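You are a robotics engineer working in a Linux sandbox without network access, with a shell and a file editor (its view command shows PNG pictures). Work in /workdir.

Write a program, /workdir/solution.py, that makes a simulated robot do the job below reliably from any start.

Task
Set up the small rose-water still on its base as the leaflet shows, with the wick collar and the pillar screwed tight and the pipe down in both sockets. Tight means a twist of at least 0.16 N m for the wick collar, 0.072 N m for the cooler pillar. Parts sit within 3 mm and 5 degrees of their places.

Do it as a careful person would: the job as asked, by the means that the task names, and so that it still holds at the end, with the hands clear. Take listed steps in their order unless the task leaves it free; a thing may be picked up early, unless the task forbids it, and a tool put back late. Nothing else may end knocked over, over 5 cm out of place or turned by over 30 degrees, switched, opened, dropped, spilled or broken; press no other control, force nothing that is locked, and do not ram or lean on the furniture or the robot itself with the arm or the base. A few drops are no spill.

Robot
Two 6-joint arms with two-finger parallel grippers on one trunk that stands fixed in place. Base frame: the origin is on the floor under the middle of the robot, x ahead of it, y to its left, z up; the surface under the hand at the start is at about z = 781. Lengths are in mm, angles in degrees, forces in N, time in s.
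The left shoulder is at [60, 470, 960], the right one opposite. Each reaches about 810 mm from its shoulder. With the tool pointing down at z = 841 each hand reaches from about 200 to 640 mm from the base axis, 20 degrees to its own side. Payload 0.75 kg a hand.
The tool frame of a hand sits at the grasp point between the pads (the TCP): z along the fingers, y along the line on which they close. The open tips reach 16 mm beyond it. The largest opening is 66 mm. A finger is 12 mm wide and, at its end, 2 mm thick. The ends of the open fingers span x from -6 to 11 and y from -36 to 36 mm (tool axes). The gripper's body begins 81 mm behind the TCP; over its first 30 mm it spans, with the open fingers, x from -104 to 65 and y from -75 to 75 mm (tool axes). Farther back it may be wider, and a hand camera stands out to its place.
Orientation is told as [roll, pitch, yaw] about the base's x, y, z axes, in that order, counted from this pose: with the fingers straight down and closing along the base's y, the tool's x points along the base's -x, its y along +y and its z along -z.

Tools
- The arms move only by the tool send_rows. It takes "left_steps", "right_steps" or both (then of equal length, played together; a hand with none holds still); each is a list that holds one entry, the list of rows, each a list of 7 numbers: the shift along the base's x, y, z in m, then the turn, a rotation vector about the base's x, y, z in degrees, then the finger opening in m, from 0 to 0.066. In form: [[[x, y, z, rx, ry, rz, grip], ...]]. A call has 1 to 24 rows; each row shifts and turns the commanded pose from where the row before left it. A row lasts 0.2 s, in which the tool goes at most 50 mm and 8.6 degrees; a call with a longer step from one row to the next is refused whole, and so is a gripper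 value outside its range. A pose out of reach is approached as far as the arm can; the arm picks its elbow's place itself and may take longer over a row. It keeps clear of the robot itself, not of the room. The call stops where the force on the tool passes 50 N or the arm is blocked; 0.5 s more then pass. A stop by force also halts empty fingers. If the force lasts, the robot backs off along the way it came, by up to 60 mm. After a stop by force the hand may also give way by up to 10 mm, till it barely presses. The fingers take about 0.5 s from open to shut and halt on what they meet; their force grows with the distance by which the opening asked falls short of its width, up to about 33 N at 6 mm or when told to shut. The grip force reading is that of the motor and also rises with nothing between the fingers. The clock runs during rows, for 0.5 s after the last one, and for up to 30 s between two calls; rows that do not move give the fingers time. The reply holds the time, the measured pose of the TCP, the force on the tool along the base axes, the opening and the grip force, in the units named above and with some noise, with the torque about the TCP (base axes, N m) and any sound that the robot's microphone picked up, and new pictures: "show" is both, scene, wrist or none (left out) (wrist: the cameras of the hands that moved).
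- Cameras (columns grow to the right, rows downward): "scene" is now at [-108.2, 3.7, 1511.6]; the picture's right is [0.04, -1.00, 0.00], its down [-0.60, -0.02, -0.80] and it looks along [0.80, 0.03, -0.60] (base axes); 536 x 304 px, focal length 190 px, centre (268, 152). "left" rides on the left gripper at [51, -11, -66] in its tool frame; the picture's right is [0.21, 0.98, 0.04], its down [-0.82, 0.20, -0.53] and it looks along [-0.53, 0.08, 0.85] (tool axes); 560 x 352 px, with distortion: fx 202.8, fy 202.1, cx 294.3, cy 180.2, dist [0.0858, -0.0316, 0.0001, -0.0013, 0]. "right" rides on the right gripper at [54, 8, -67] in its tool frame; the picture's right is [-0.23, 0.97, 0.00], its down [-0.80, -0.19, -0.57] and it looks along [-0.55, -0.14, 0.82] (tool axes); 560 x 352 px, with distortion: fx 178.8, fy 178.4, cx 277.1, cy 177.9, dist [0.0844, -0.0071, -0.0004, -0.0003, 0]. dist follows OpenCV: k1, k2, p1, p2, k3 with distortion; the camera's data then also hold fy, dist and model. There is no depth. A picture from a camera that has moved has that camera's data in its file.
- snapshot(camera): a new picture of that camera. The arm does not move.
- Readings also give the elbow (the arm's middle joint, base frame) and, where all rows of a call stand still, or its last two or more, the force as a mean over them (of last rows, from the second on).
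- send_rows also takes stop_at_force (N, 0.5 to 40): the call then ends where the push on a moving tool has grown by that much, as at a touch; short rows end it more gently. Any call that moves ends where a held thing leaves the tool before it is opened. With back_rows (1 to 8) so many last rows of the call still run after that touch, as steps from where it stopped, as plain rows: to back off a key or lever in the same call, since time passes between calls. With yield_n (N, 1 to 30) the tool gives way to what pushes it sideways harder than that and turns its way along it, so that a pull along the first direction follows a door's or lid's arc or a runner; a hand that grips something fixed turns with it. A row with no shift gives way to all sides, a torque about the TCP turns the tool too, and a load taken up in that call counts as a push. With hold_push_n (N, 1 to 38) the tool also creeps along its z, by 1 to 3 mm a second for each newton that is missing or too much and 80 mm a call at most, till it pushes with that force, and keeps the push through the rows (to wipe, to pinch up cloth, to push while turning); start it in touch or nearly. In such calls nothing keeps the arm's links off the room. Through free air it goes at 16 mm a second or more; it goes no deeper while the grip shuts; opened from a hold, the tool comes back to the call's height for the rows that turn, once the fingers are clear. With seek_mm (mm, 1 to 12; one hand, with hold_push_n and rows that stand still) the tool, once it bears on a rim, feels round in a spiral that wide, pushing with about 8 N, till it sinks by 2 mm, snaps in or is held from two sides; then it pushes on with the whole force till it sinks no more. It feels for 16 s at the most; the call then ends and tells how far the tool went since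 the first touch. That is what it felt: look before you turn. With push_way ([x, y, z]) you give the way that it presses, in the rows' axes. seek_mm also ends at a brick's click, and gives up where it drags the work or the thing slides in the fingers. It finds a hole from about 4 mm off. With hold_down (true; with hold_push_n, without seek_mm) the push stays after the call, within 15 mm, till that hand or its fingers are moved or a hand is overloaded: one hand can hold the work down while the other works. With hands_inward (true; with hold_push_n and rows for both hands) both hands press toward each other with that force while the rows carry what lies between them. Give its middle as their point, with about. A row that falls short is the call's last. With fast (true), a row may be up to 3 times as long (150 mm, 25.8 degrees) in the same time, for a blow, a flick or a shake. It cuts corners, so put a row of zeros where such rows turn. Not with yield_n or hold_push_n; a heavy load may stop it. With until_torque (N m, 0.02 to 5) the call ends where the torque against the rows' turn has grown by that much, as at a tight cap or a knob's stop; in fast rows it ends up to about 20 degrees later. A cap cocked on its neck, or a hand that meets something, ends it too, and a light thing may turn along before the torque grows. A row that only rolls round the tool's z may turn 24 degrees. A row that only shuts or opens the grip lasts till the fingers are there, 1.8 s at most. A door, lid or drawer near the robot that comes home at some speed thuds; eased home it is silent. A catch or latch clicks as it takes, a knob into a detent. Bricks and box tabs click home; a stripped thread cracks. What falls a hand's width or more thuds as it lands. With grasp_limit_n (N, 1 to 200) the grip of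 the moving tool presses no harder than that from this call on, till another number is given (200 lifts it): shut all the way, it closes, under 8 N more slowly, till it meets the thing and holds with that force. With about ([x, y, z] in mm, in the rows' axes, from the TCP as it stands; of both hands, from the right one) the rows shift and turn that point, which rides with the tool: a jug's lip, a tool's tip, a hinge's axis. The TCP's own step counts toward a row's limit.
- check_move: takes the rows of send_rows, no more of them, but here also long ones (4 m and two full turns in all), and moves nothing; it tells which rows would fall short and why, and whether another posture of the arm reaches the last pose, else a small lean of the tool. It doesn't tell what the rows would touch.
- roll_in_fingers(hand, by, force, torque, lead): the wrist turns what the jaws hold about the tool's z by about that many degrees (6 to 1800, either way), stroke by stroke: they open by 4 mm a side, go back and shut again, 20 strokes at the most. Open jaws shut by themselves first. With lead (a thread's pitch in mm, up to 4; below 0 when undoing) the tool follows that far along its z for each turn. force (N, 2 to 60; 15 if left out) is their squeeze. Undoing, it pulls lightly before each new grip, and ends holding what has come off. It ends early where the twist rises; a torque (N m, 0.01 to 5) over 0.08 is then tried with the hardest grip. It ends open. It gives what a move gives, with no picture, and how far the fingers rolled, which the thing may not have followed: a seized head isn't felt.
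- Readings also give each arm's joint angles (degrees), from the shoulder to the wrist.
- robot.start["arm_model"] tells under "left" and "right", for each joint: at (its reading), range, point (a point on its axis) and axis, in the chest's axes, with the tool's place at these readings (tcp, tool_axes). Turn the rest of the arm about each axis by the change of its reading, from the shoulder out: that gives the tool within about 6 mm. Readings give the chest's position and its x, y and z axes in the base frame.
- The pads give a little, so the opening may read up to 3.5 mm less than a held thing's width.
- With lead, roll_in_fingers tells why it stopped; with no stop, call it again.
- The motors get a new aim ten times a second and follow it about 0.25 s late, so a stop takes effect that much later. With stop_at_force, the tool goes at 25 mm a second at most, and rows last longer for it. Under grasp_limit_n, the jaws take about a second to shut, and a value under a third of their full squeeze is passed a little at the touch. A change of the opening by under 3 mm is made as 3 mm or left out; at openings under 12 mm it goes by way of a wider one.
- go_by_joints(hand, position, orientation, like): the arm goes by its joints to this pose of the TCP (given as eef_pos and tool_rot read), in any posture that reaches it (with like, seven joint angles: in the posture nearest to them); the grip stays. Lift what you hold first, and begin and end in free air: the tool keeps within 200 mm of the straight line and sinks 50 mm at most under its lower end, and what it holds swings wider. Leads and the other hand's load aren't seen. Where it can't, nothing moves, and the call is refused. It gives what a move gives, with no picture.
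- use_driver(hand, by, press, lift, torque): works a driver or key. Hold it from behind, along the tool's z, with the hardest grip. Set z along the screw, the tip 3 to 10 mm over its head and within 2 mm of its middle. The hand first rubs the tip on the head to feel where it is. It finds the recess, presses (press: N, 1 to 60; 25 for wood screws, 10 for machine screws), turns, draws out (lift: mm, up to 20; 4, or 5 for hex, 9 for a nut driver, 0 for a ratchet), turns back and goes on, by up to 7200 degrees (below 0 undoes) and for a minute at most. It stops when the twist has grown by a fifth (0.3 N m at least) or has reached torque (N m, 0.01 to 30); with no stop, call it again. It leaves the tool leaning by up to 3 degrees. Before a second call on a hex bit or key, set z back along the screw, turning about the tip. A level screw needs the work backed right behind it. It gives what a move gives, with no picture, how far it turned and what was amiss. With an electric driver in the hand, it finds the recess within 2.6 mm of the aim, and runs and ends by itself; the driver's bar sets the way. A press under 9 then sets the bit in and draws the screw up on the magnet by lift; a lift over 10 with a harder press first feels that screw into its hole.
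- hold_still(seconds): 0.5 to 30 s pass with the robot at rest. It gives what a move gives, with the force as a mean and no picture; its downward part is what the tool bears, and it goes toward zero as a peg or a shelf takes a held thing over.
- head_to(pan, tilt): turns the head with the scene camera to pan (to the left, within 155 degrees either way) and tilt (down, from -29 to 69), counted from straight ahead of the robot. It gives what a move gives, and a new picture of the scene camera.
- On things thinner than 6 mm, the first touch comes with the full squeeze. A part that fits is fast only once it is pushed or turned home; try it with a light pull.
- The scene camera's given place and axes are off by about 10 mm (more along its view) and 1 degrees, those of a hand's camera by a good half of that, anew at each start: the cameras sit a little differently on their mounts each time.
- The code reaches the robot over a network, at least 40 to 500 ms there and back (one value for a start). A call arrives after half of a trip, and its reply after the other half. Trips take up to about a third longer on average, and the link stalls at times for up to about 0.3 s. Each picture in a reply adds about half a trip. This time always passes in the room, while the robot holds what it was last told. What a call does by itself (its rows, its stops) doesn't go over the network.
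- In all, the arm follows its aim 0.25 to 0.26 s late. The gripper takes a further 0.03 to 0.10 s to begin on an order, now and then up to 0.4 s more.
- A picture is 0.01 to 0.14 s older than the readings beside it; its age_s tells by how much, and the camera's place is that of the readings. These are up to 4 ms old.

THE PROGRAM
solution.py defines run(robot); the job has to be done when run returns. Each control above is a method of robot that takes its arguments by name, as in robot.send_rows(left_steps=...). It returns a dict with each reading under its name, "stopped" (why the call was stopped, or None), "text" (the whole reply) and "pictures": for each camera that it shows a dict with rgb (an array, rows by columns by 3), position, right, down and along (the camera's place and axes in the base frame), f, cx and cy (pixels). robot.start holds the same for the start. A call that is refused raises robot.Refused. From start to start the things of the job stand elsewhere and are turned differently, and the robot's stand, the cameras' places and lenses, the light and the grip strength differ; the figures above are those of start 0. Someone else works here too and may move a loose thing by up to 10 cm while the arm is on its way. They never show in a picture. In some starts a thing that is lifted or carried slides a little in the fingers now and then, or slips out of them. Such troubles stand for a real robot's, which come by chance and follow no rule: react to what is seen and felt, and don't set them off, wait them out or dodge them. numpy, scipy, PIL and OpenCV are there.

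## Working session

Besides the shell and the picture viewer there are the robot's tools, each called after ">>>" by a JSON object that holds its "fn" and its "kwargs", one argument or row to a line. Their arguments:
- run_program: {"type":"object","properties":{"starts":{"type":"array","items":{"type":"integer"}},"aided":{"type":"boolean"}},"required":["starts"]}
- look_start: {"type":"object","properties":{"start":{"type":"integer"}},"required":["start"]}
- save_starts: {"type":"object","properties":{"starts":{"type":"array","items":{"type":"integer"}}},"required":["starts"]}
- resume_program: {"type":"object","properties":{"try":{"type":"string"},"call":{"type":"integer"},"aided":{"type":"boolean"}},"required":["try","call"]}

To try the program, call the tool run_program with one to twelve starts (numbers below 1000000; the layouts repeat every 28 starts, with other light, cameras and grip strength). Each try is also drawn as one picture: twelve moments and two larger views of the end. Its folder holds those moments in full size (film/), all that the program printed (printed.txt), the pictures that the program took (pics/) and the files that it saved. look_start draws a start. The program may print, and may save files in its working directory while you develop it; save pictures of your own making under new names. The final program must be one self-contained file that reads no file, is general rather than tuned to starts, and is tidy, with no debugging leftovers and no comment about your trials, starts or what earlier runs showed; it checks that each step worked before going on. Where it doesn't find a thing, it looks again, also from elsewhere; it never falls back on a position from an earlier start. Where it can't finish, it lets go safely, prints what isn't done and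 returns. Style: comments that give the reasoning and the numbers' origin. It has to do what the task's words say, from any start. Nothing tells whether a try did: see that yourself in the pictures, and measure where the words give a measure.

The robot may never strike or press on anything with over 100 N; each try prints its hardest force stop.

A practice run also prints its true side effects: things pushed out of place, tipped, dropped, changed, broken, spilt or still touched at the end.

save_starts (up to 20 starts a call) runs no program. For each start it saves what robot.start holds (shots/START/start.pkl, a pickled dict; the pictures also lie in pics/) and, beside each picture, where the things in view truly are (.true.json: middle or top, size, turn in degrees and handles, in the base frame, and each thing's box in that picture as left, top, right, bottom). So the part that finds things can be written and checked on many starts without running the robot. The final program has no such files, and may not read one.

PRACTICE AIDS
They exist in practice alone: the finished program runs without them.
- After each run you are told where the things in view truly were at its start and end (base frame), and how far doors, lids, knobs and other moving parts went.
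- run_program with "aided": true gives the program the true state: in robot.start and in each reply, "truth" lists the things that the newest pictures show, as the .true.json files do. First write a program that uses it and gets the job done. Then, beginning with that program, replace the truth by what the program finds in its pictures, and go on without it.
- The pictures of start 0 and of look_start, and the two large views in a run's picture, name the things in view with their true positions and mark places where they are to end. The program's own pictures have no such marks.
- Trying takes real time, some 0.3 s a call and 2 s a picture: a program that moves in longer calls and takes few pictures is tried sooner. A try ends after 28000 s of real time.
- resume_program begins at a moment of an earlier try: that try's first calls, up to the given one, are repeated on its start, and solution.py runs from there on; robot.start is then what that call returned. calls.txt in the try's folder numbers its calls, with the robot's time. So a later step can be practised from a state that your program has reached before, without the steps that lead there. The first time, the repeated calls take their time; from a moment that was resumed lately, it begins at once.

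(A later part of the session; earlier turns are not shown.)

```bash
cd /workdir && cat src/c_camera.py src/d_shapes.py
```

```text
# ======================================================================================
# Pictures, and the calibration of both arms from them
# ======================================================================================

FINGER_HULLS = [
    np.array([[x, y, z] for x, ys, z in [(7.5, (-1, 3.5), 17), (16, (-1, 25), -30), (20, (-1, 25), -50)]
              for x in (-x, x) for y in ys]),
    np.array([[x, y, z] for x, ys, z in [(15, (0, 25), -22), (18, (0, 45), -32), (22, (0, 45), -90)]
              for x in (-x, x) for y in ys])]


class View:
    """One picture with its lens and the best known pose of its camera."""

    def __init__(self, name, reply):
        picture = reply["pictures"][name]
        self.name, self.rgb = name, np.asarray(picture["rgb"], np.uint8)
        self.fx, self.fy = float(picture["f"]), float(picture.get("fy", picture["f"]))
        self.cx, self.cy = float(picture["cx"]) - 0.5, float(picture["cy"]) - 0.5    # to pixel indices
        self.dist = [float(term) for term in picture.get("dist", np.zeros(5))]
        u, _, v = np.linalg.svd(np.array([picture["right"], picture["down"], picture["along"]]).T)
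        self.frame = pose(picture["position"], u @ v)
        if name in HANDS:
            self.q, self.gap = read_joints(name, reply), reply[name + "_finger_gap"]
            self.tool = forward(name, self.q)[2]
            self.bracket = inverse(self.tool) @ self.frame

    def placed(self, errors):
        """Poses of the tool and its camera on an arm with these errors."""
        tool = true_tool(self.name, errors, self.q)
        return tool, tool @ moved(self.bracket, errors[6:9]) @ pose(rot=turn(errors[9:12]))

    @property
    def eye(self):
        return self.frame[:3, 3]

    def lens(self, local):
        """Pixels of points in the camera's own frame; the lens law is cut off beyond the corners."""
        depth = np.maximum(local[..., 2], 1e-2)
        x, y = local[..., 0] / depth, local[..., 1] / depth
        k1, k2, p1, p2, k3 = self.dist
        r2 = x * x + y * y
        inside = r2 < 3.6
        r2 = np.minimum(r2, 3.6)
        gain = 1 + r2 * (k1 + r2 * (k2 + r2 * k3)) + inside * 2 * (p1 * y + p2 * x)
        return np.stack([(x * gain + p2 * r2) * self.fx + self.cx, (y * gain + p1 * r2) * self.fy + self.cy], -1)

    def pixels(self, points):
        return self.lens((points - self.eye) @ self.frame[:3, :3])

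    def cover(self, hulls):
        """Mask of the pixels that these convex bodies hide."""
        mask = np.zeros(self.rgb.shape[:2], np.uint8)
        for hull in hulls:
            # Points between the corners stand in for corners that lie behind the lens.
            share = np.linspace(0, 1, 12)[:, None, None, None]
            local = ((hull * share + hull[:, None] * (1 - share)).reshape(-1, 3) - self.eye) @ self.frame[:3, :3]
            local = local[local[:, 2] > 0.3 * norm(local)]
            if len(local) > 2:
                cv2.fillConvexPoly(mask, cv2.convexHull(np.rint(self.lens(local)).astype(np.int32)), 1)
        return mask

    @cached_property
    def free(self):
        return 1 - cv2.dilate(self.cover(self.fingers()), np.ones((3, 3)), borderType=cv2.BORDER_CONSTANT, borderValue=1)

    def sees(self, points):
        ahead = unit(points - self.eye) @ self.frame[:3, 2] > 0.5
        return ahead & (self.free[cells_of(self.free, self.pixels(points))] > 0)

    @cached_property
    def edges(self):
        pixels, normals, strength = picture_edges(self.rgb)
        return cKDTree(edge_code(pixels, normals)), strength

    @cached_property
    def evidence(self):
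        return edge_evidence(self.rgb)

    def fingers(self):
        if self.name not in HANDS:
            return []
        return [transform(self.tool, (hull + [0, self.gap / 2, 0]) * [1, side, 1])
                for hull in FINGER_HULLS for side in (-1, 1)]


def cells_of(picture, pixels):
    """Rows and columns; whatever lies outside goes to the border."""
    return tuple(np.clip(pixels[..., 1 - k] + 0.5, 0, picture.shape[k] - 1).astype(int) for k in (0, 1))


def landmarks(view):
    """Rays and SIFT descriptors, taken in a stereographic projection, which keeps small shapes
    true even in the corners of these wide lenses."""
    def ray(u, v):
        return unit(np.stack([2 * u, 2 * v, 1 - u * u - v * v], -1))

    zoom, half = 2.8 * view.fx, np.array([0.58, 0.42])
    grid = np.meshgrid(*(np.arange(-h, h, 1 / zoom) for h in half))
    source = view.lens(ray(*grid)).astype(np.float32)
    grey = cv2.remap(cv2.cvtColor(view.rgb, cv2.COLOR_RGB2GRAY), source, None, cv2.INTER_CUBIC,
                     borderMode=cv2.BORDER_REPLICATE)
    free = cv2.erode(cv2.remap(1 - view.cover(view.fingers()), source, None, cv2.INTER_NEAREST), np.ones((7, 7)))
    points, looks = cv2.SIFT_create(1800, contrastThreshold=0.015,
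                                    enable_precise_upscale=True).detectAndCompute(grey, free)
    return ray(*(cv2.KeyPoint_convert(points) / zoom - half).T), np.sqrt(looks / looks.sum(1, keepdims=True))


def match_landmarks(view_a, marks_a, view_b, marks_b):
    """Index pairs of the landmarks that two views share."""
    none = np.zeros((0, 2), int)
    likeness = marks_a[1] @ marks_b[1].T
    a, b = ((marks[0] @ view.frame[:3, :3].T).astype(np.float32)
            for view, marks in ((view_a, marks_a), (view_b, marks_b)))
    baseline = (view_b.eye - view_a.eye).astype(np.float32)
    # Even poses that are 6 degrees off rule out most pairs.
    likeness *= np.abs(np.cross(unit(baseline), a) @ b.T) < 0.15 + 30 / max(norm(baseline), 1)
    i, j = np.arange(len(a)), likeness.argmax(1)
    best = likeness[i, j]
    mutual = likeness.max(0)[j] == best
    likeness[i, j] = 0
    good = mutual & (best > 0.9) & (1 - best < 0.62 * (1 - likeness.max(1)))
    i, j = i[good], j[good]
    if len(i) < 16:
        return none
    flat_a, flat_b = (rays[:, :2] / rays[:, 2:] for rays in (marks_a[0][i], marks_b[0][j]))
    essential, fits = cv2.findEssentialMat(flat_a, flat_b, np.eye(3), cv2.USAC_ACCURATE, 0.999, 0.005)
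    if essential is None or fits.sum() < 14:
        return none
    read_turn = view_a.frame[:3, :3].T @ view_b.frame[:3, :3]
    if min(norm(turn_vector(rot @ read_turn)) for rot in cv2.decomposeEssentialMat(essential[:3])[:2]) > 20:
        return none
    return np.c_[i, j][fits[:, 0] > 0]


def landmark_tracks(views):
    """For every sighting of a landmark seen three times or more: its view, its number, its ray."""
    marks = [landmarks(view) for view in views]
    first = np.cumsum([0] + [len(rays) for rays, _ in marks])
    links = np.vstack([match_landmarks(views[a], marks[a], views[b], marks[b]) + first[[a, b]]
                       for a in range(len(views)) for b in range(a)])
    graph = sparse.coo_matrix((np.ones(len(links)), links.T), (first[-1], first[-1]))
    label = connected_components(graph, directed=False)[1]
    keep = np.bincount(label)[label] >= 3
    return (np.repeat(np.arange(len(views)), np.diff(first))[keep],
            np.unique(label[keep], return_inverse=True)[1], np.vstack([rays for rays, _ in marks])[keep])


def sum_by(index, values, count):
    total = np.zeros((count,) + values.shape[1:])
    np.add.at(total, index, values)
    return total


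def calibrate(views):
    """Bundle adjustment of the room's landmarks with the arms' errors as the unknowns.
    Corrects the views. Returns the errors by hand, the well fixed landmarks, and the good sightings by view."""
    seen_in, number, rays = landmark_tracks(views)
    n_views, n_marks, n_terms = len(views), number.max() + 1, len(ERROR_SPREAD)
    read = np.array([view.frame for view in views])
    # Each view has a little play of its own; the head camera has all the play that the robot's data state.
    spread = np.concatenate([ERROR_SPREAD] * 2 + [[.2] * 3 + [.02] * 3 if view.name in HANDS else [12] * 3 + [1] * 3
                                                  for view in views])
    terms = {hand: slice(k * n_terms, (k + 1) * n_terms) for k, hand in enumerate(HANDS)}

    def cameras(x):
        frames = np.array([view.placed(x[terms[view.name]])[1] if view.name in HANDS else frame
                           for view, frame in zip(views, read)])
        play = x[2 * n_terms:].reshape(-1, 6)
        return pose(frames[:, :3, 3] + play[:, :3], turn(play[:, 3:]) @ frames[:, :3, :3])

    # First guess of a landmark: where its rays pass closest, or 700 mm off if they run alongside.
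    sight = np.einsum("nij,nj->ni", read[seen_in, :3, :3], rays)
    across = np.eye(3) - 0.995 * sight[:, :, None] * sight[:, None]
    marks = np.linalg.solve(sum_by(number, across, n_marks),
                            sum_by(number, across @ (read[seen_in, :3, 3] + 700 * sight)[..., None], n_marks))[..., 0]
    x = np.zeros(len(spread))
    rows, columns = np.broadcast_arrays(seen_in[:, None, None] * 6 + np.arange(6)[:, None],
                                        number[:, None, None] * 3 + np.arange(3))
    for step in range(36):
        frames = cameras(x)
        if step % 12 == 0:
            chain = np.hstack([np.array([difference(cameras(x + 0.01 * nudge), frames).ravel() / 0.01
                                         for nudge in np.eye(len(x))[:2 * n_terms]]).T, np.eye(6 * n_views)])
        offset = marks[number] - frames[seen_in, :3, 3]
        distance, way = norm(offset)[:, None, None], unit(offset)
        sight = np.einsum("nij,nj->ni", frames[seen_in, :3, :3], rays)
        miss = (way - sight)[..., None]
        # False matches fade out as the tolerance narrows from 5 degrees to a third of a pixel.
        weight = 1 / (max(0.0015, 0.08 * 0.8 ** step) ** 2 + (miss ** 2).sum(1, keepdims=True))
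        by_mark = (np.eye(3) - way[:, :, None] * way[:, None]) / distance
        by_view = np.concatenate([-by_mark, np.radians(np.cross(sight[:, None], np.eye(3)))], 1)
        mark_inverse = np.linalg.inv(sum_by(number, weight * by_mark @ by_mark + 10 * np.eye(3) / distance ** 2,
                                            n_marks))
        mark_inverse = sparse.bsr_matrix((mark_inverse, np.arange(n_marks), np.arange(n_marks + 1))).tocsr()
        mark_pull = sum_by(number, weight * by_mark @ miss, n_marks).ravel()
        coupling = sparse.csr_matrix(((weight * by_view @ by_mark).ravel(), (rows.ravel(), columns.ravel())),
                                     (6 * n_views, 3 * n_marks))
        relay = coupling @ mark_inverse
        normal = (sparse.block_diag(sum_by(seen_in, weight * by_view @ by_view.transpose(0, 2, 1), n_views))
                  - relay @ coupling.T).toarray()
        pull = sum_by(seen_in, weight * by_view @ miss, n_views).ravel() - relay @ mark_pull
        change = -np.linalg.solve(chain.T @ normal @ chain + np.diag(spread ** -2.0), chain.T @ pull + x / spread ** 2)
        x += change
        marks -= (mark_inverse @ (mark_pull + coupling.T @ (chain @ change))).reshape(-1, 3)
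    for view, frame in zip(views, cameras(x)):
        view.frame = frame
        if view.name in HANDS:
            view.tool = view.placed(x[terms[view.name]])[0]
    agrees = norm(miss[..., 0]) < 0.004
    count = np.bincount(number, agrees, n_marks)
    # The mean of a landmark's rays is the shorter the wider they fan out; 0.99 stands for about 16 degrees.
    sure = (count >= 3) & (norm(sum_by(number, way * agrees[:, None], n_marks)) < 0.99 * count)
    return {hand: x[terms[hand]] for hand in HANDS}, marks[sure], np.bincount(seen_in, agrees, n_views)
# ======================================================================================
# The shapes of the parts
# ======================================================================================

def lathe(profile, frame=np.eye(4), sides=32):
    """Rings of points round the z axis of a frame. The profile lists (radius, height) from the foot up the
    outside and down the inside; a name in it gives the material from the point before it on."""
    rings, materials, material = [], [], None
    for entry in profile:
        if isinstance(entry, str):
            material = entry
        else:
            rings.append(about(2, (np.arange(sides) + 0.5) * 360 / sides) @ [entry[0], 0, entry[1]])
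            materials.append(material)
    return transform(frame, np.array(rings)), materials[1:]


def block(material, low, high):
    size = np.subtract(high, low)
    frame = pose(np.add(low, high) / 2, np.diag(size * [0.5 ** 0.5, 0.5 ** 0.5, 0.5]))
    return lathe([material, (0, -1), (1, -1), (1, 1), (0, 1)], frame, 4)


def bent_tube(material, radius, half_span, height, bend, ends):
    """An arch in the x-z plane, with its two legs ending at these heights."""
    frames = [pose([side * (half_span - bend), 0, height - bend], about(1, angle + 45 * side + 45)) @ pose([-bend, 0, 0])
              for side in (-1, 1) for angle in range(0, 91, 18)]
    frames = [pose([-half_span, 0, ends[0]])] + frames + [pose([half_span, 0, ends[1]], about(1, 180))]
    return np.vstack([lathe([(radius, 0)], frame, 16)[0] for frame in frames]), [material] * (len(frames) - 1)


def hidden(eye, points, triangles):
    """Which points lie behind any of these triangles."""
    a, b, c = (triangles - eye).transpose(1, 0, 2)
    planes = np.stack([np.cross(b, c), np.cross(c, a), np.cross(a, b)])
    volume = (a * planes[0]).sum(1)
    planes = (planes[:, volume < -1e-3] / volume[volume < -1e-3, None]).astype(np.float32)
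    # A point is drawn a little toward the eye, so that its own faces do not hide it.
    shares = planes @ (points - eye - 2.5 * unit(points - eye)).T.astype(np.float32)
    return ((shares.min(0) >= 0) & (shares.sum(0) > 1)).any(0)


class Shape:
    """Triangles, points on the faces, and points on the edges between faces, with the normals on both sides."""

    def __init__(self, *pieces):
        triangles, edges, skin = [], [], []
        for rings, materials in pieces:
            paint = 1 + np.unique(materials, return_inverse=True)[1][:, None, None]
            ahead = np.roll(rings, -1, 1)
            corners = rings[:-1], ahead[:-1], ahead[1:], rings[1:]
            normal = unit(np.cross(corners[2] - corners[0], corners[3] - corners[1]))
            face = np.concatenate([normal, np.broadcast_to(paint, normal[..., :1].shape)], -1)
            padded = np.concatenate([face[:1] * [1, 1, 1, -1], face, face[-1:] * [1, 1, 1, -1]])
            edges += [np.concatenate([rings, ahead, padded[:-1], padded[1:]], -1).reshape(-1, 14),
                      np.concatenate([rings[:-1], rings[1:], np.roll(face, 1, 1), face], -1).reshape(-1, 14)]
            triangles += [np.stack([corners[0], corners[k], corners[k + 1]], -2).reshape(-1, 3, 3) for k in (1, 2)]
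            for a, b, c, d in zip(*(corner.reshape(-1, 3) for corner in corners)):
                grid = np.meshgrid(spaced(norm(b + c - a - d) / 2, 3), spaced(norm(d - a), 3))
                u, v = (share.reshape(-1, 1) for share in grid)
                skin.append((a + u * (b - a)) * (1 - v) + (d + u * (c - d)) * v)
        self.triangles, self.skin, edges = np.vstack(triangles), np.vstack(skin), np.vstack(edges)
        edges = edges[norm(edges[:, 3:6] - edges[:, :3]) > 0.05]
        shares = [spaced(length, 2.5) for length in norm(edges[:, 3:6] - edges[:, :3])]
        counts = np.array([len(share) for share in shares])
        edges = np.repeat(edges, counts, 0)
        self.edge = edges[:, :3] + np.concatenate(shares)[:, None] * (edges[:, 3:6] - edges[:, :3])
        self.edge_step = (edges[:, 3:6] - edges[:, :3]) / np.repeat(counts, counts)[:, None]
        self.sides = edges[:, 6:9], edges[:, 10:13]
        # A crease or a change of material shows from any side; a gentle bend only where it is the skyline.
        self.sharp = (angle_between(*self.sides) > 38) | (edges[:, 9] != edges[:, 13])
        self.middle = (self.edge.min(0) + self.edge.max(0)) / 2
        self.radius = norm(self.edge - self.middle).max()
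        self.round = len(pieces) == 1

    def outline(self, eye):
        """The edge points that show from an eye, unless something hides them, and the step from each to the next."""
        first, second = (((eye - self.edge) * normal).sum(1) > 0 for normal in self.sides)
        shows = (first != second) | (first & self.sharp)
        return self.edge[shows], self.edge_step[shows]

    @lru_cache(maxsize=None)
    def sketch(self, x, y, z, octave):
        """64 points spread evenly over the outline as seen from this direction and 2 ** octave mm away, each
        followed by its neighbour along the edge. Every leading part of them is spread evenly too."""
        way = unit(np.array([x, y, z], float))
        eye = self.middle + 2.0 ** octave * way
        points, steps = self.outline(eye)
        length = np.cumsum(norm(np.cross(steps, way)))
        golden = (np.arange(200) * 0.618034 + way.sum()) % 1
        some = np.searchsorted(length, golden * length[-1])
        some = some[np.argsort(hidden(eye, points[some], self.triangles), kind="stable")[:64]]
        return np.stack([points[some], points[some] + unit(steps[some])], 1).astype(np.float32)


def spaced(length, step):
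    count = int(length / step) + 1
    return (np.arange(count) + 0.5) / count


# Sizes are measured from close pictures of the kit. A kit as a whole may be some percent larger or smaller.
BOARD_TOP, BASE_TOP, BASE_HALF = 22.0, 20.0, np.array([159, 81.5])
BURNER_WELL, BOTTLE_WELL, STUD = (-72.3, 0.0), (91.3, 0.0), (91.3, 56.2)
EYE = np.array([0.0, 56.2, 27.3])      # the lower mouth of the drum's eye
PIPE_HALF_SPAN, PIPE_HEIGHT, PIPE_STEP = 81.8, 74.0, 26.0
SHAPES = {
    "base": Shape(
        block("walnut", (*-BASE_HALF, 4), (*BASE_HALF, BASE_TOP)),
        block("label", (-2, -70, BASE_TOP), (80, -52.4, BASE_TOP + 0.4)),
        lathe(["brass", (54.1, 0), (54.1, 8.2), (52, 8.2), (50.1, 5), (50.1, 0)], pose([*BURNER_WELL, BASE_TOP])),
        lathe(["white", (29.1, 0.7), (26.3, 0.7)], pose([*BURNER_WELL, BASE_TOP])),
        lathe(["white", (24.3, 0.7), (21.3, 0.7)], pose([*BOTTLE_WELL, BASE_TOP])),
        lathe(["brass", (2.7, 0), (2.7, 12.6), (0, 12.6)], pose([*STUD, BASE_TOP]), 12)),
    "burner": Shape(lathe(["brass", (0, 0), (25, 0), (25, 22.2), (22.8, 24.8), (9.9, 25.7), (9.9, 35), (7.5, 35),
                           (7.5, 27), (0, 27)])),
    "collar": Shape(lathe(["steel", (0, 11), (10, 11), (10, 0), (14.3, 0), (14.3, 13), (3.9, 15.2), (3.9, 20.7),
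                           (2.8, 20.7), "white", (2.8, 25.5), (0, 25.5)])),
    "ring": Shape(lathe(["iron", (45, 0), (48.7, 0), (48.7, 68.3), (45, 68.3), (45, 0)])),
    "pot": Shape(lathe(["copper", (0, 0), (42.6, 0), (42.6, 7.6), (49.9, 7.6), (53.7, 21.7), (55.5, 33.2), "brass",
                        (55.5, 34.6), "copper", (50, 47), (43.5, 57), (31, 64.6), (28.2, 67.2), (28.2, 84.6),
                        (25.4, 84.6), "steel", (24.6, 67), "dark", (21.2, 67), (0, 20)])),
    "basket": Shape(lathe(["steel", (0, 0), (18.1, 0), (20.7, 3.4), (20.7, 29), (23.7, 29), (23.7, 31.9), (20.2, 31.9),
                           "petal", (19, 28.5), (2.3, 26.4), "steel", (2.3, 46), (5.6, 46), (5.6, 58.8), (0, 58.8)])),
    "head": Shape(lathe(["copper", (0, 0), (22.7, 0), (22.7, 9.6), (29.8, 9.6), (29.8, 11.6), (25, 11.6), (34.3, 23.1),
                         (37.6, 31), (37.5, 35), (35, 40), (22.7, 52.3), (10.7, 63.6), "brass", (10.7, 80.8),
                         (7.7, 80.8), (5.5, 77.4), "dark", (5.5, 62), (0, 62)])),
    "pillar": Shape(lathe(["brass", (0, 0), (8.3, 0), (8.3, 8.1), "walnut", (8.3, 123.5), "brass", (8.3, 131),
                           "walnut", (4.6, 131), (4.6, 158.5), (2.7, 161.7), (0, 161.7)], sides=20)),
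    "bottle": Shape(lathe(["glass", (0, 0), (20, 0), (20, 16.8), "white", (20, 36.7), "glass", (20, 44.7), (16.2, 52.6),
                           (9.8, 59.5), (9.8, 66), (11.2, 74.5), (7.8, 74.5), (7.8, 59.5)])),
    "funnel": Shape(lathe(["brass", (3.4, 0), (4.2, 0), (5.9, 5.9), (5.9, 15.6), (9.7, 15.6), (20.7, 30.4), (20.7, 39.7),
                           (20.2, 39.7), (20.2, 30.6), (5.3, 17), "dark", (3.4, 0)])),
    "drum": Shape(
        lathe(["brass", (0, 0), (3.5, 0), (3.5, 13.3), "copper", (28, 13.3), (28, 18.3), "brass", (28, 20.1), "copper",
               (28, 61.7), "brass", (28, 63.5), "copper", (28, 69), (10.7, 71.5), "brass", (10.7, 86.8), (7.6, 86.8),
               (5.5, 83.7), "dark", (5.5, 68), (0, 68)]),
        lathe(["brass", (4.9, 0), (9.4, 0), (9.4, 27), (4.9, 27), "dark", (4.9, 0)], pose(EYE), 20),
        block("brass", (-2, 28, 32), (2, 47, 50))),
    "pipe": Shape(
        bent_tube("copper", 4.7, PIPE_HALF_SPAN, PIPE_HEIGHT, 22, (PIPE_STEP, 0)),
        lathe(["leather", (4.7, -24.3), (8.7, -24.3), (8.7, 24.3), (4.7, 24.3)], pose([0, 0, PIPE_HEIGHT], about(1, 90)), 20)),
    # On the board the pipe's ends differ only in this: the short leg stands in a post, the long one is bare.
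    "pipe ends": Shape(lathe(["pine", (9.3, 17.5), (9.3, 44), (5.5, 44)], pose([-PIPE_HALF_SPAN, 0, 0])),
                       lathe(["copper", (4.7, 17.5), (4.7, 44)], pose([PIPE_HALF_SPAN, 0, 0]))),
}
```

```bash
cd /workdir && cat src/e_fit.py src/f_scene.py src/g_room.py
```

```text
# ======================================================================================
# Fitting shapes to the edges in pictures
# ======================================================================================

class Thing:
    def __init__(self, name, frame, scale=1.0):
        self.name, self.shape, self.scale = name, SHAPES[name], scale
        self.carrier, self.local = None, frame

    @property
    def frame(self):
        return self.carrier.frame @ self.local if self.carrier else self.local

    @frame.setter
    def frame(self, frame):
        self.local = inverse(self.carrier.frame) @ frame if self.carrier else frame

    def ride_on(self, carrier):
        """From now on this thing goes where the carrier goes."""
        frame, self.carrier = self.frame, carrier
        self.frame = frame

    def goes_with(self, other):
        return self is other or bool(self.carrier and self.carrier.goes_with(other))

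    def at(self, points):
        frame = self.frame
        return (self.scale * np.asarray(points, float)) @ frame[:3, :3].T + frame[:3, 3]

    @property
    def middle(self):
        return self.at(self.shape.middle)


def edge_code(pixels, normals):
    """Place and direction of edge points in one vector; 15 degrees weigh as much as a pixel and a half."""
    return np.c_[pixels, 3 * (normals[:, 0] ** 2 - normals[:, 1] ** 2), 6 * normals[:, 0] * normals[:, 1]]


def picture_edges(rgb):
    """Ridges of the colour gradient, to a fraction of a pixel: places, normals and strengths."""
    smooth = cv2.GaussianBlur(rgb.astype(np.float32), None, 0.6)
    gx, gy = (cv2.Scharr(smooth, -1, *order, scale=1 / 32) for order in ((1, 0), (0, 1)))
    xx, xy, yy = ((a * b).mean(2) for a, b in ((gx, gx), (gx, gy), (gy, gy)))
    strength = np.sqrt((xx + yy) / 2 + np.hypot((xx - yy) / 2, xy))
    rows, columns = np.nonzero(strength > 3)
    angle = np.arctan2(2 * xy, xx - yy)[rows, columns] / 2
    normals, pixels = np.c_[np.cos(angle), np.sin(angle)], np.c_[columns, rows]
    before, here, after = (ndimage.map_coordinates(strength.T, (pixels + k * normals).T, order=1) for k in (-1, 0, 1))
    ridge = (here > before) & (here >= after)
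    offset = (after - before)[ridge] / (4 * here - 2 * before - 2 * after)[ridge]
    return pixels[ridge] + offset[:, None] * normals[ridge], normals[ridge], here[ridge]


DIRECTIONS = 12


def edge_evidence(rgb):
    """For each direction and pixel, how much nearer an edge of that direction is than chance has it there."""
    pixels, normals, strength = picture_edges(rgb)
    columns, rows = np.clip(np.rint(pixels), 0, np.array(rgb.shape[1::-1]) - 1).astype(int).T
    evidence = np.zeros((DIRECTIONS,) + rgb.shape[:2], np.float32)
    for k, layer in enumerate(evidence):
        off = wrap(2 * (heading(normals) - k * 180 / DIRECTIONS)) / 2
        layer[rows, columns] = np.minimum(strength / 10, 1) * np.exp(-(off / 20) ** 4)
        layer[:] = cv2.GaussianBlur(cv2.dilate(layer, np.ones((3, 3))), None, 0.6)
        layer -= cv2.blur(layer, (21, 21))
    return (100 * evidence).astype(np.int8)


def visible_outline(thing, view, others=()):
    """The thing's edge points in sight (in its own frame), their normals in the picture, and their weights."""
    local, step = thing.shape.outline(transform(inverse(thing.frame), view.eye[None])[0] / thing.scale)
    keep = view.sees(thing.at(local))
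    local, step = local[keep], step[keep]
    for other in (thing, *others):
        away = norm(other.middle - view.eye), norm(thing.middle - view.eye)
        if np.radians(angle_between(other.middle - view.eye, thing.middle - view.eye)) < 1.3 * (
                other.shape.radius / away[0] + thing.shape.radius / away[1]):
            keep = ~hidden(view.eye, thing.at(local), other.at(other.shape.triangles))
            local, step = local[keep], step[keep]
    along = view.pixels(thing.at(local + step / 2)) - view.pixels(thing.at(local - step / 2))
    return local, unit(along)[:, ::-1] * [1, -1], np.minimum(norm(along), 3)


def fit(thing, views, spread, others=(), pivot=None, axes=np.eye(3), tolerance=3.0):
    """Draw the thing's outline onto the nearest edges of the pictures. `spread` is how far its shift (3),
    its turn about the pivot (3) and its size (in percent) may be off. Returns the share of the outline that
    the pictures bear out, and the outline's length in pixels."""
    pivot = thing.shape.middle if pivot is None else pivot
    axes = block_diag(axes, axes, 1)
    stiffness = axes * np.maximum(spread, 1e-3) ** -2.0 @ axes.T
    total, matched, length = np.zeros(7), 0, 0
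    for step in range(12):
        if step % 6 == 0:
            outlines = [(view, *visible_outline(thing, view, others)) for view in views]
        width = max(0.6, tolerance * 0.75 ** step)
        normal, pull, matched, length = stiffness, -stiffness @ total, 0, 0
        for view, local, across, weight in outlines:
            points = thing.at(local)
            pixels = view.pixels(points)
            tree, strength = view.edges
            distance, index = tree.query(edge_code(pixels, across))
            slope = ((view.pixels(points + 0.1 * np.eye(3)[:, None]) - pixels) * across).sum(-1).T / 0.1
            lever = points - thing.at(pivot)
            slope = np.c_[slope, np.radians(np.cross(lever, slope)), (lever * slope).sum(1) / 100]
            trust = weight * np.minimum(strength[index] / 10, 1) / (1 + (distance / width / 1.5) ** 2) ** 2
            # Neighbouring pixels share their errors, so about ten count as one measurement.
            weighted = slope.T * trust / (10 * width ** 2)
            normal = normal + weighted @ slope
            pull = pull + weighted @ ((tree.data[index, :2] - pixels) * across).sum(1)
            matched += weight @ ((distance < 1.6) * np.minimum(strength[index] / 6, 1))
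            length += weight.sum()
        change = np.linalg.solve(normal, pull)
        total += change
        place, rot = thing.at(pivot) + change[:3], turn(change[3:6]) @ thing.frame[:3, :3]
        thing.scale *= 1 + change[6] / 100
        thing.frame = pose(place - rot @ pivot * thing.scale, rot)
    return matched / max(length, 1), length


def edge_support(view, pairs):
    """The evidence for short edges, given by their two ends in the camera's frame, and which of them are in sight."""
    pixels = view.lens(pairs)
    rows, columns = cells_of(view.free, pixels[..., 0, :])
    across = np.rint((heading(pixels[..., 1, :] - pixels[..., 0, :]) + 90) * DIRECTIONS / 180).astype(int)
    free = view.free[rows, columns]
    return view.evidence[across % DIRECTIONS, rows, columns] * free / np.float32(100), free


def likeness(thing, frames, views, count=64):
    """For each frame, the mean evidence along the outlines that the thing would show there. It is quick and
    coarse: 0.25 to 0.5 for the true frame, and mostly under 0.15 for a chance likeness."""
    total, seen = np.zeros(len(frames)), np.zeros(len(frames))
    rots = frames[:, :3, :3]
    middles = frames[:, :3, 3] + rots @ thing.shape.middle * thing.scale
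    for view in views:
        some = np.nonzero(view.sees(middles) | (norm(middles - view.eye) < 150 + thing.shape.radius))[0]
        if not len(some):
            continue
        eye = np.einsum("nij,ni->nj", rots[some], view.eye - middles[some])
        cells = np.rint(np.c_[5 * unit(eye), np.log2(np.clip(norm(eye), 100, 300))]).astype(int)
        _, first, kind = np.unique(cells @ 12 ** np.arange(4), return_index=True, return_inverse=True)
        local = np.array([thing.shape.sketch(*cell)[:count].reshape(-1, 3).T for cell in cells[first]])[kind]
        placed = (inverse(view.frame)[:3] @ frames[some]).astype(np.float32)
        points = placed[..., :3] * np.float32(thing.scale) @ local + placed[..., 3:]
        evidence, free = edge_support(view, np.swapaxes(points, 1, 2).reshape(-1, count, 2, 3))
        weight = 300 / np.maximum(norm(eye), 150)       # near views tell more
        total[some] += weight * evidence.mean(1)
        seen[some] += weight * free.mean(1)
    return total / (seen + 0.25 * len(views) ** 0.5)    # a glimpse does not count in full


def likeliest(thing, frames, views, count, keep):
    return frames[np.argsort(-likeness(thing, frames, views, count), kind="stable")[:max(keep, 1)]]


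def shake(thing, views, reach, pivot=None, axes=np.eye(3), tries=400):
    """Put the thing at the likeliest of many random frames within a reach of shifts (3) and turns (3)."""
    pivot = thing.shape.middle if pivot is None else pivot
    for share, count in ((1, tries), (0.3, 150)):
        steps = RANDOM.uniform(-share, share, (count, 6)) * reach * (np.arange(count) > 0)[:, None]
        place = thing.at(pivot)
        frames = pose(place + steps[:, :3] @ axes.T, turn(steps[:, 3:] @ axes.T)) @ pose(-place) @ thing.frame
        thing.frame = likeliest(thing, frames, views, 64, 1)[0]


def match(thing, views, spread, reach, others=(), pivot=None, axes=np.eye(3)):
    """As fit(), but if a frame farther off, within `reach`, fits clearly better, then that one is taken."""
    first = thing.frame
    near, near_frame = fit(thing, views, [*spread, 0], others, pivot, axes), thing.frame
    thing.frame = first
    shake(thing, views, reach, pivot, axes, 400 + 2400 // len(views))
    if norm(thing.at(thing.shape.edge) - transform(near_frame, thing.scale * thing.shape.edge)).max() > 1.5:
        far = fit(thing, views, [*spread, 0], others, pivot, axes)
        if far[0] > near[0] + 0.04 + 25 / max(far[1], 1):      # a short outline matches by chance more easily
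            return far
    thing.frame = near_frame
    return near
# ======================================================================================
# Finding the things on the table
# ======================================================================================

class Seat:
    """Where a part belongs in the frame of the part that bears it, how far it goes down into or over that,
    and which of its own points leads the way."""

    def __init__(self, parent, place, depth, lead=(0, 0, 0)):
        self.parent, self.place, self.depth, self.lead = parent, np.array(place, float), depth, np.array(lead, float)


SEATS = {       # in the leaflet's order
    "burner": Seat("base", (*BURNER_WELL, 12), 8.7),
    "collar": Seat("burner", (0, 0, 26.3), 8.7),
    "ring": Seat("base", (*BURNER_WELL, BASE_TOP), 8.2),
    "pot": Seat("ring", (0, 0, 60.7), 7.6),
    "basket": Seat("pot", (0, 0, 38.5), 46.1),
    "head": Seat("pot", (0, 0, 75), 9.6),
    "pillar": Seat("base", (*STUD, BASE_TOP), 12.6),
    "bottle": Seat("base", (*BOTTLE_WELL, 12), 8.7),
    "funnel": Seat("bottle", (0, 0, 58.9), 15.6),
    "drum": Seat("pillar", (0, -EYE[1], 102.5), 31.9, EYE),
    "pipe": Seat("base", (9.5, 0, 193.5), 17),
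}
HOLE_DEPTHS = {"drum": 12.0, "pillar": 18.0, "pipe": 18.0, "funnel": 16.0}    # these stand in holes of their board
GRID_STEP = 6.0       # the edge evidence forgives about 3 mm at the distance of the survey pictures
TABLE_GRID = np.mgrid[230:830:GRID_STEP, -780:780:GRID_STEP].reshape(2, -1).T     # all that the hands can reach
SURE = 0.33           # share of the outline: true fits have 0.4 to 0.9, false ones seldom over 0.25


def lying_turns(shape):
    """The turns in which a shape can lie: those in which its centre of mass is lower than in the turns nearby."""
    tilt, roll = np.meshgrid(np.arange(0, 181, 3), [0] if shape.round else np.arange(0, 360, 10))
    rots = about(1, tilt.ravel()) @ about(2, roll.ravel())
    ups = rots[:, 2]
    areas = norm(np.cross(*np.swapaxes(np.diff(shape.triangles, axis=1), 0, 1)))
    corners = np.unique(shape.triangles.reshape(-1, 3), axis=0) - areas @ shape.triangles.mean(1) / areas.sum()
    heights = -(ups @ corners.T).min(1).round(3)
    nearby = cKDTree(ups).query_ball_point(ups, 0.12 if shape.round else 0.3, return_sorted=True)
    return [rots[k] for k, near in enumerate(nearby) if near[heights[near].argmin()] == k and ups[k, 2] < 0.99]


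class Slab:
    """A board, or the plate of the base: the frame in the middle of its top, and half its length and width."""

    def __init__(self, frame, half):
        self.frame, self.half = frame, half

    def beyond(self, points):
        local = (points - self.frame[:3, 3]) @ self.frame[:3, :3]
        return np.concatenate([np.abs(local[..., :2]) - self.half, local[..., 2:]], -1)

    def distance(self, points):
        beyond = self.beyond(points)
        return norm(np.maximum(beyond, 0)) + np.minimum(beyond.max(-1), 0)


def find_board(views, spots, top):
    """The rectangle round these spots, at this height, whose sides show best."""
    yaws, margins = np.arange(0, 360, 1.5), np.arange(12, 130, 2)
    outward, along = np.moveaxis(about(2, yaws)[..., :2], -1, 0)
    offsets = (outward @ spots.T).max(1)[:, None] + margins
    stretch = np.linspace((along @ spots.T).min(1), (along @ spots.T).max(1), 10).T
    points = offsets[..., None, None] * outward[:, None, None] + (stretch[..., None] * along[:, None])[:, None]
    pairs = np.stack([points, points + along[:, None, None]], -2) + top * UP
    shows = sum(edge_support(view, transform(inverse(view.frame), pairs).astype(np.float32))[0].sum(-1)
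                for view in views)
    sides = shows.max(1).reshape(4, -1).sum(0).argmax() + len(yaws) // 4 * np.arange(4)
    high, low = offsets[sides, shows[sides].argmax(1)].reshape(2, 2)
    return Slab(pose(rot=about(2, yaws[sides[0]])) @ pose([*(high - low) / 2, top]), (high + low) / 2)


class Scene:
    def __init__(self):
        self.things, self.boards, self.clutter = {}, [], np.zeros((0, 3))
        self.table, self.front, self.scale = None, None, 1.0

    def others(self, thing):
        return [other for other in self.things.values() if other is not thing]

    def slabs(self):
        bases = [thing for thing in self.things.values() if thing.name == "base"]
        return self.boards + [Slab(moved(base.frame, self.scale * BASE_TOP * UP), self.scale * BASE_HALF)
                              for base in bases]

    def ground(self, spots):
        heights, points = np.full(len(spots), self.table), np.c_[spots, np.zeros(len(spots))]
        for slab in self.slabs():
            heights[slab.beyond(points).max(1) < 0] = slab.frame[2, 3]
        return heights

    def seat(self, name):
        """The frame that a part is to have. Round parts on the base take their bearing from it."""
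        seat, base = SEATS[name], self.things["base"]
        parent = self.things[seat.parent]
        rot = (base if parent.goes_with(base) else parent).frame[:3, :3]
        return pose(parent.frame[:3, 3], rot) @ pose(self.scale * seat.place)

    def overlaps(self, thing):
        """Whether the thing shares its room with another part, as it does when taken for one that looks alike."""
        skins = [other.at(other.shape.skin) for other in self.others(thing)
                 if other.name != "base" and not other.goes_with(thing) and norm(other.middle - thing.middle) < 150]
        return bool(skins) and np.mean(cKDTree(np.vstack(skins)).query(thing.at(thing.shape.skin[::7]))[0] < 4) > 0.12

    def search(self, name, views, stances, centre=np.zeros(3), reach=np.inf):
        """The best match for a thing within reach of a centre, or None. A stance is a turn, and the height of the
        thing's lowest point as a function of the spot."""
        thing = Thing(name, np.eye(4), self.scale)
        spots, middle = TABLE_GRID[norm(TABLE_GRID - centre[:2]) < reach], self.scale * thing.shape.middle
        frames = []
        for rot, height in stances:
            edge = (self.scale * thing.shape.edge - middle) @ rot.T
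            places = np.c_[spots, np.broadcast_to(height(spots), len(spots)) - edge[:, 2].min()]
            any_yaw = thing.shape.round and abs(rot[2, 2]) > 0.99
            for yaw in [0] if any_yaw else np.arange(0, 360, np.degrees(1.5 * GRID_STEP / norm(edge[:, :2]).max())):
                frames.append(likeliest(thing, pose(places, about(2, yaw) @ rot) @ pose(-middle), views,
                                        3 + 40 // len(views), len(spots) // (15 if any_yaw else 100)))
        frames = likeliest(thing, likeliest(thing, np.vstack(frames), views, 20, 600), views, 64, 600)
        found = []
        while len(frames) and len(found) < 6:
            thing.frame = frames[0]
            lean = 0 if thing.frame[2, 2] > 0.99 else 8
            for _ in range(1 + bool(lean)):
                shake(thing, views, [4, 4, 3, lean, lean, 300 / thing.shape.radius], tries=200)
            found.append(thing.frame)
            frames = frames[(norm((frames - frames[0])[:, :3] @ [*middle, 1]) > 20)
                            | (angle_between(frames[:, :3, 2], frames[0, :3, 2]) > 35)]
        for frame in likeliest(thing, np.array(found), views, 64, 6):
            thing.frame, lean = frame, 0 if frame[2, 2] > 0.99 else 4
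            share = fit(thing, views, [2, 2, 2, lean, lean, 3, 0], self.others(thing))[0]
            dbg("   found?", name, thing.middle.round(), angle_between(thing.frame[:3, 2], UP).round(), likeness(thing, thing.frame[None], views).round(2), round(share, 2), self.overlaps(thing))
            if share > SURE and likeness(thing, thing.frame[None], views) > 0.2 and not self.overlaps(thing):
                return thing
        return None

    def find(self, name, views, centre):
        """Look for a thing near a centre, then anywhere; standing as it is laid out first, then however it may lie."""
        def level(depth):
            if name == "base":
                return lambda spots: self.table
            return lambda spots: (self.ground(spots) if self.boards else self.table + BOARD_TOP) - depth

        standing = [(np.eye(3), level(depth)) for depth in {0.0, HOLE_DEPTHS.get(name, 0.0)}]
        if not self.boards:
            standing = [(np.eye(3), level(HOLE_DEPTHS.get(name, 0.0)))]
        lying = [(rot, level(0)) for rot in lying_turns(SHAPES[name])] if self.boards and name != "base" else []
        for reach in (230, np.inf):
            if thing := self.search(name, views, standing + lying, centre, reach):
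                self.things[name] = thing
                return thing
        raise Failure(f"the {name} is nowhere to be seen")

    def explore(self, views, landmarks):
        """Find the table's height, the size of the kit, the boards and the parts on them."""
        self.things, self.boards = {}, []
        # The ring's outline is the clearest. The table lies within 1 cm of 781, and the calibration adds as much.
        levels = [(np.eye(3), lambda spots, z=z: z + BOARD_TOP) for z in range(761, 802, 5)]
        ring = self.search("ring", views, levels)
        if not ring:
            raise Failure("the ring is nowhere to be seen")
        fit(ring, views, [2, 2, 3, 0, 0, 0, 3])
        self.table, self.scale = ring.frame[2, 3] - BOARD_TOP, ring.scale
        base = self.find("base", views, np.array([530.0, 0]))
        fit(base, views, [2, 2, 3, 0, 0, 2, 2])
        self.table, self.scale = base.frame[2, 3], base.scale
        boards = []
        for group in (("ring", "pot", "head", "burner", "basket"), ("pillar", "bottle", "drum", "pipe", "collar")):
            centre = ring.middle if group[0] == "ring" else 2 * base.middle - ring.middle
            spots = []
            for name in group:
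                spots.append(self.find(name, views, np.mean(spots, 0) if spots else centre).frame[:3, 3])
            boards.append(find_board(views, np.array(spots), self.table + self.scale * BOARD_TOP))
        self.boards = boards
        pipe = self.things["pipe"]
        pipe.frame = likeliest(Thing("pipe ends", pipe.frame, self.scale), pipe.frame @ pose(rot=about(2, [0, 180])),
                               views, 64, 1)[0]
        self.find("funnel", views, self.things["drum"].middle)
        self.front = min(thing.middle[0] for thing in self.things.values())
        skins = cKDTree(np.vstack([thing.at(thing.shape.skin) for thing in self.things.values()]))
        landmarks = landmarks[(landmarks[:, 2] > self.table + 35) & (skins.query(landmarks)[0] > 30)]
        # A lone landmark in the air is a false match.
        self.clutter = landmarks[(norm(landmarks - landmarks[:, None]) < 45).sum(1) >= 3]
# ======================================================================================
# Room for the arms
# ======================================================================================

def ball_row(first, last, count):
    return np.linspace(first, last, count)


# The hand as balls (x, y, z, radius) in its tool frame: the fingers' rail, the small camera, the large
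# one with its mount, and the wrist motor; then one finger by its edges, with y counted from its pad.
HAND_BALLS = np.vstack([ball_row((x, -62, -90, 20), (x, 62, -90, 20), 6) for x in (-20, 10)]
                       + [ball_row((52, 0, -80, 21), (35, 0, -105, 25), 2),
                          ball_row((-90, 0, -119, 37), (-50, 0, -125, 30), 2),
                          ball_row((0, 0, -125, 42), (0, 0, -200, 45), 3)])
FINGER_BALLS = np.vstack([ball_row((2.5 + 2.5 * side, 1, 15, 1), (2 + 24 * side, y, -56, 5), 11)
                          for side in (-1, 1) for y in (10, 27)])
JOINT_LIMITS = np.array([[-70, -60, 20, -165, 15, -170], [110, 67, 165, 165, 122, 170]])


def within_limits(q):
    return ((q > JOINT_LIMITS[0]) & (q < JOINT_LIMITS[1])).all(-1)


def tool_balls(gap):
    return np.vstack([HAND_BALLS] + [(FINGER_BALLS + [0, gap / 2, 0, 0]) * [1, side, 1, 1] for side in (-1, 1)])


def arm_balls(arm, q, balls):
    """Centres and radii of the forearm's balls and of these balls that ride on the tool."""
    elbow, wrist, _ = forward(arm.hand, q + arm.errors[:6])
    forearm = np.stack(np.linspace(elbow, wrist, 7), -2)
    return (np.concatenate([forearm, transform(true_tool(arm.hand, arm.errors, q), balls[:, :3])], -2),
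            np.r_[np.full(7, 42.0), balls[:, 3]])


def ball_gap(first, second):
    """The least distance between two sets of balls; either may come in batches."""
    a, b = first[0].astype(np.float32), second[0].astype(np.float32)
    gaps = -2 * a @ np.swapaxes(b, -1, -2)
    gaps += (a * a).sum(-1)[..., None] + 1
    gaps += (b * b).sum(-1)[..., None, :]
    return (np.sqrt(gaps, out=gaps) - (first[1][:, None] + second[1]).astype(np.float32)).min((-1, -2))


def load_balls(thing, tool):
    points = transform(inverse(tool), thing.at(thing.shape.skin))
    points = points[np.unique(np.rint(points / 14), axis=0, return_index=True)[1]]
    return np.c_[points, np.full(len(points), 3.0)]


BOARD = 22.0       # the boards' tops above the table
PARKED = np.array([0.0, -22, 100, 0, 85, 0])


class Room:
    """What an arm has to keep clear of: the table with its boards, the things, the clutter, the other arm."""

    def __init__(self, scene, arm, taken=None, other_at=None):
        self.arm, self.table = arm, scene.table
        self.carried = [thing for thing in scene.things.values() if thing.goes_with(arm.load)]
        things = [thing for thing in scene.things.values() if thing not in self.carried and not thing.goes_with(taken)]
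        self.tree = cKDTree(np.vstack([scene.clutter] + [thing.at(thing.shape.skin) for thing in things]),
                            balanced_tree=False, compact_nodes=False)
        self.other = arm_balls(arm.other, arm.other.q if other_at is None else other_at, tool_balls(arm.other.gap))

    def clearance(self, q, balls, enough=25.0):
        centres, radii = arm_balls(self.arm, q, balls)
        # Only fingers and their load come lower than the boards, and only where a thing lies on the bare table.
        gaps = centres[..., 2] - radii - self.table - np.where(radii > 10, BOARD, 0)
        for group in (radii <= 10, radii > 10):
            near = self.tree.query(centres[..., group, :], distance_upper_bound=radii[group].max() + enough)[0]
            gaps[..., group] = np.minimum(gaps[..., group], near - radii[group])
        return np.minimum(np.minimum(gaps.min(-1), ball_gap((centres, radii), self.other)), enough)

    def route(self, goal):
        """Stations of a free way to a posture: straight if possible, else lifted and drawn in at either end."""
        arm = self.arm
        balls = np.vstack([tool_balls(max(arm.gap, arm.opening))] + [load_balls(thing, arm.tool) for thing in self.carried])
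        ends = true_tool(arm.hand, arm.errors, np.array([arm.wanted, goal]))

        def retreats(q, tool):
            inward = unit((shoulder(arm.hand) - tool[:3, 3]) * [1, 1, 0])
            lifted = [arm.joints_for(moved(tool, up * UP + back * inward))
                      for up, back in ((50, 0), (40, 60), (110, 20), (80, 140), (170, 70), (250, 100))]
            return [q] + [q for q in lifted if within_limits(q)] + [np.r_[q[0], PARKED[1:]]]

        def spare(a, b):
            # The margin grows to 25 mm away from the ends, where the arm is fast and strays most.
            way = np.linspace(a, b, int(np.abs((b - a) * [1, 1, 1, .4, .4, .3]).max() / 1.5) + 2)
            far = norm(true_tool(arm.hand, arm.errors, way)[:, None, :3, 3] - ends[:, :3, 3]).min(1)
            return (self.clearance(way, balls) - np.clip(0.3 * far - 3, -3, 25))[1:-1].min(initial=0)

        outs, ins = retreats(arm.wanted, ends[0]), retreats(goal, ends[1])
        outs, ins = [(q, spare(arm.wanted, q)) for q in outs], [(q, spare(q, goal)) for q in ins]
        ways = sorted(((np.array([arm.wanted, a, b, goal]), min(x, y)) for a, x in outs for b, y in ins),
                      key=lambda way: np.abs(np.diff(way[0], axis=0)).max(1).sum())
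        best, most = None, -8.0
        for way, room in ways:
            if room > most and (room := min(room, spare(way[1], way[2]))) > most:
                best, most = way[1:], room
        if best is None:
            raise Failure(f"the {arm.hand} arm has no free way")
        return best
```

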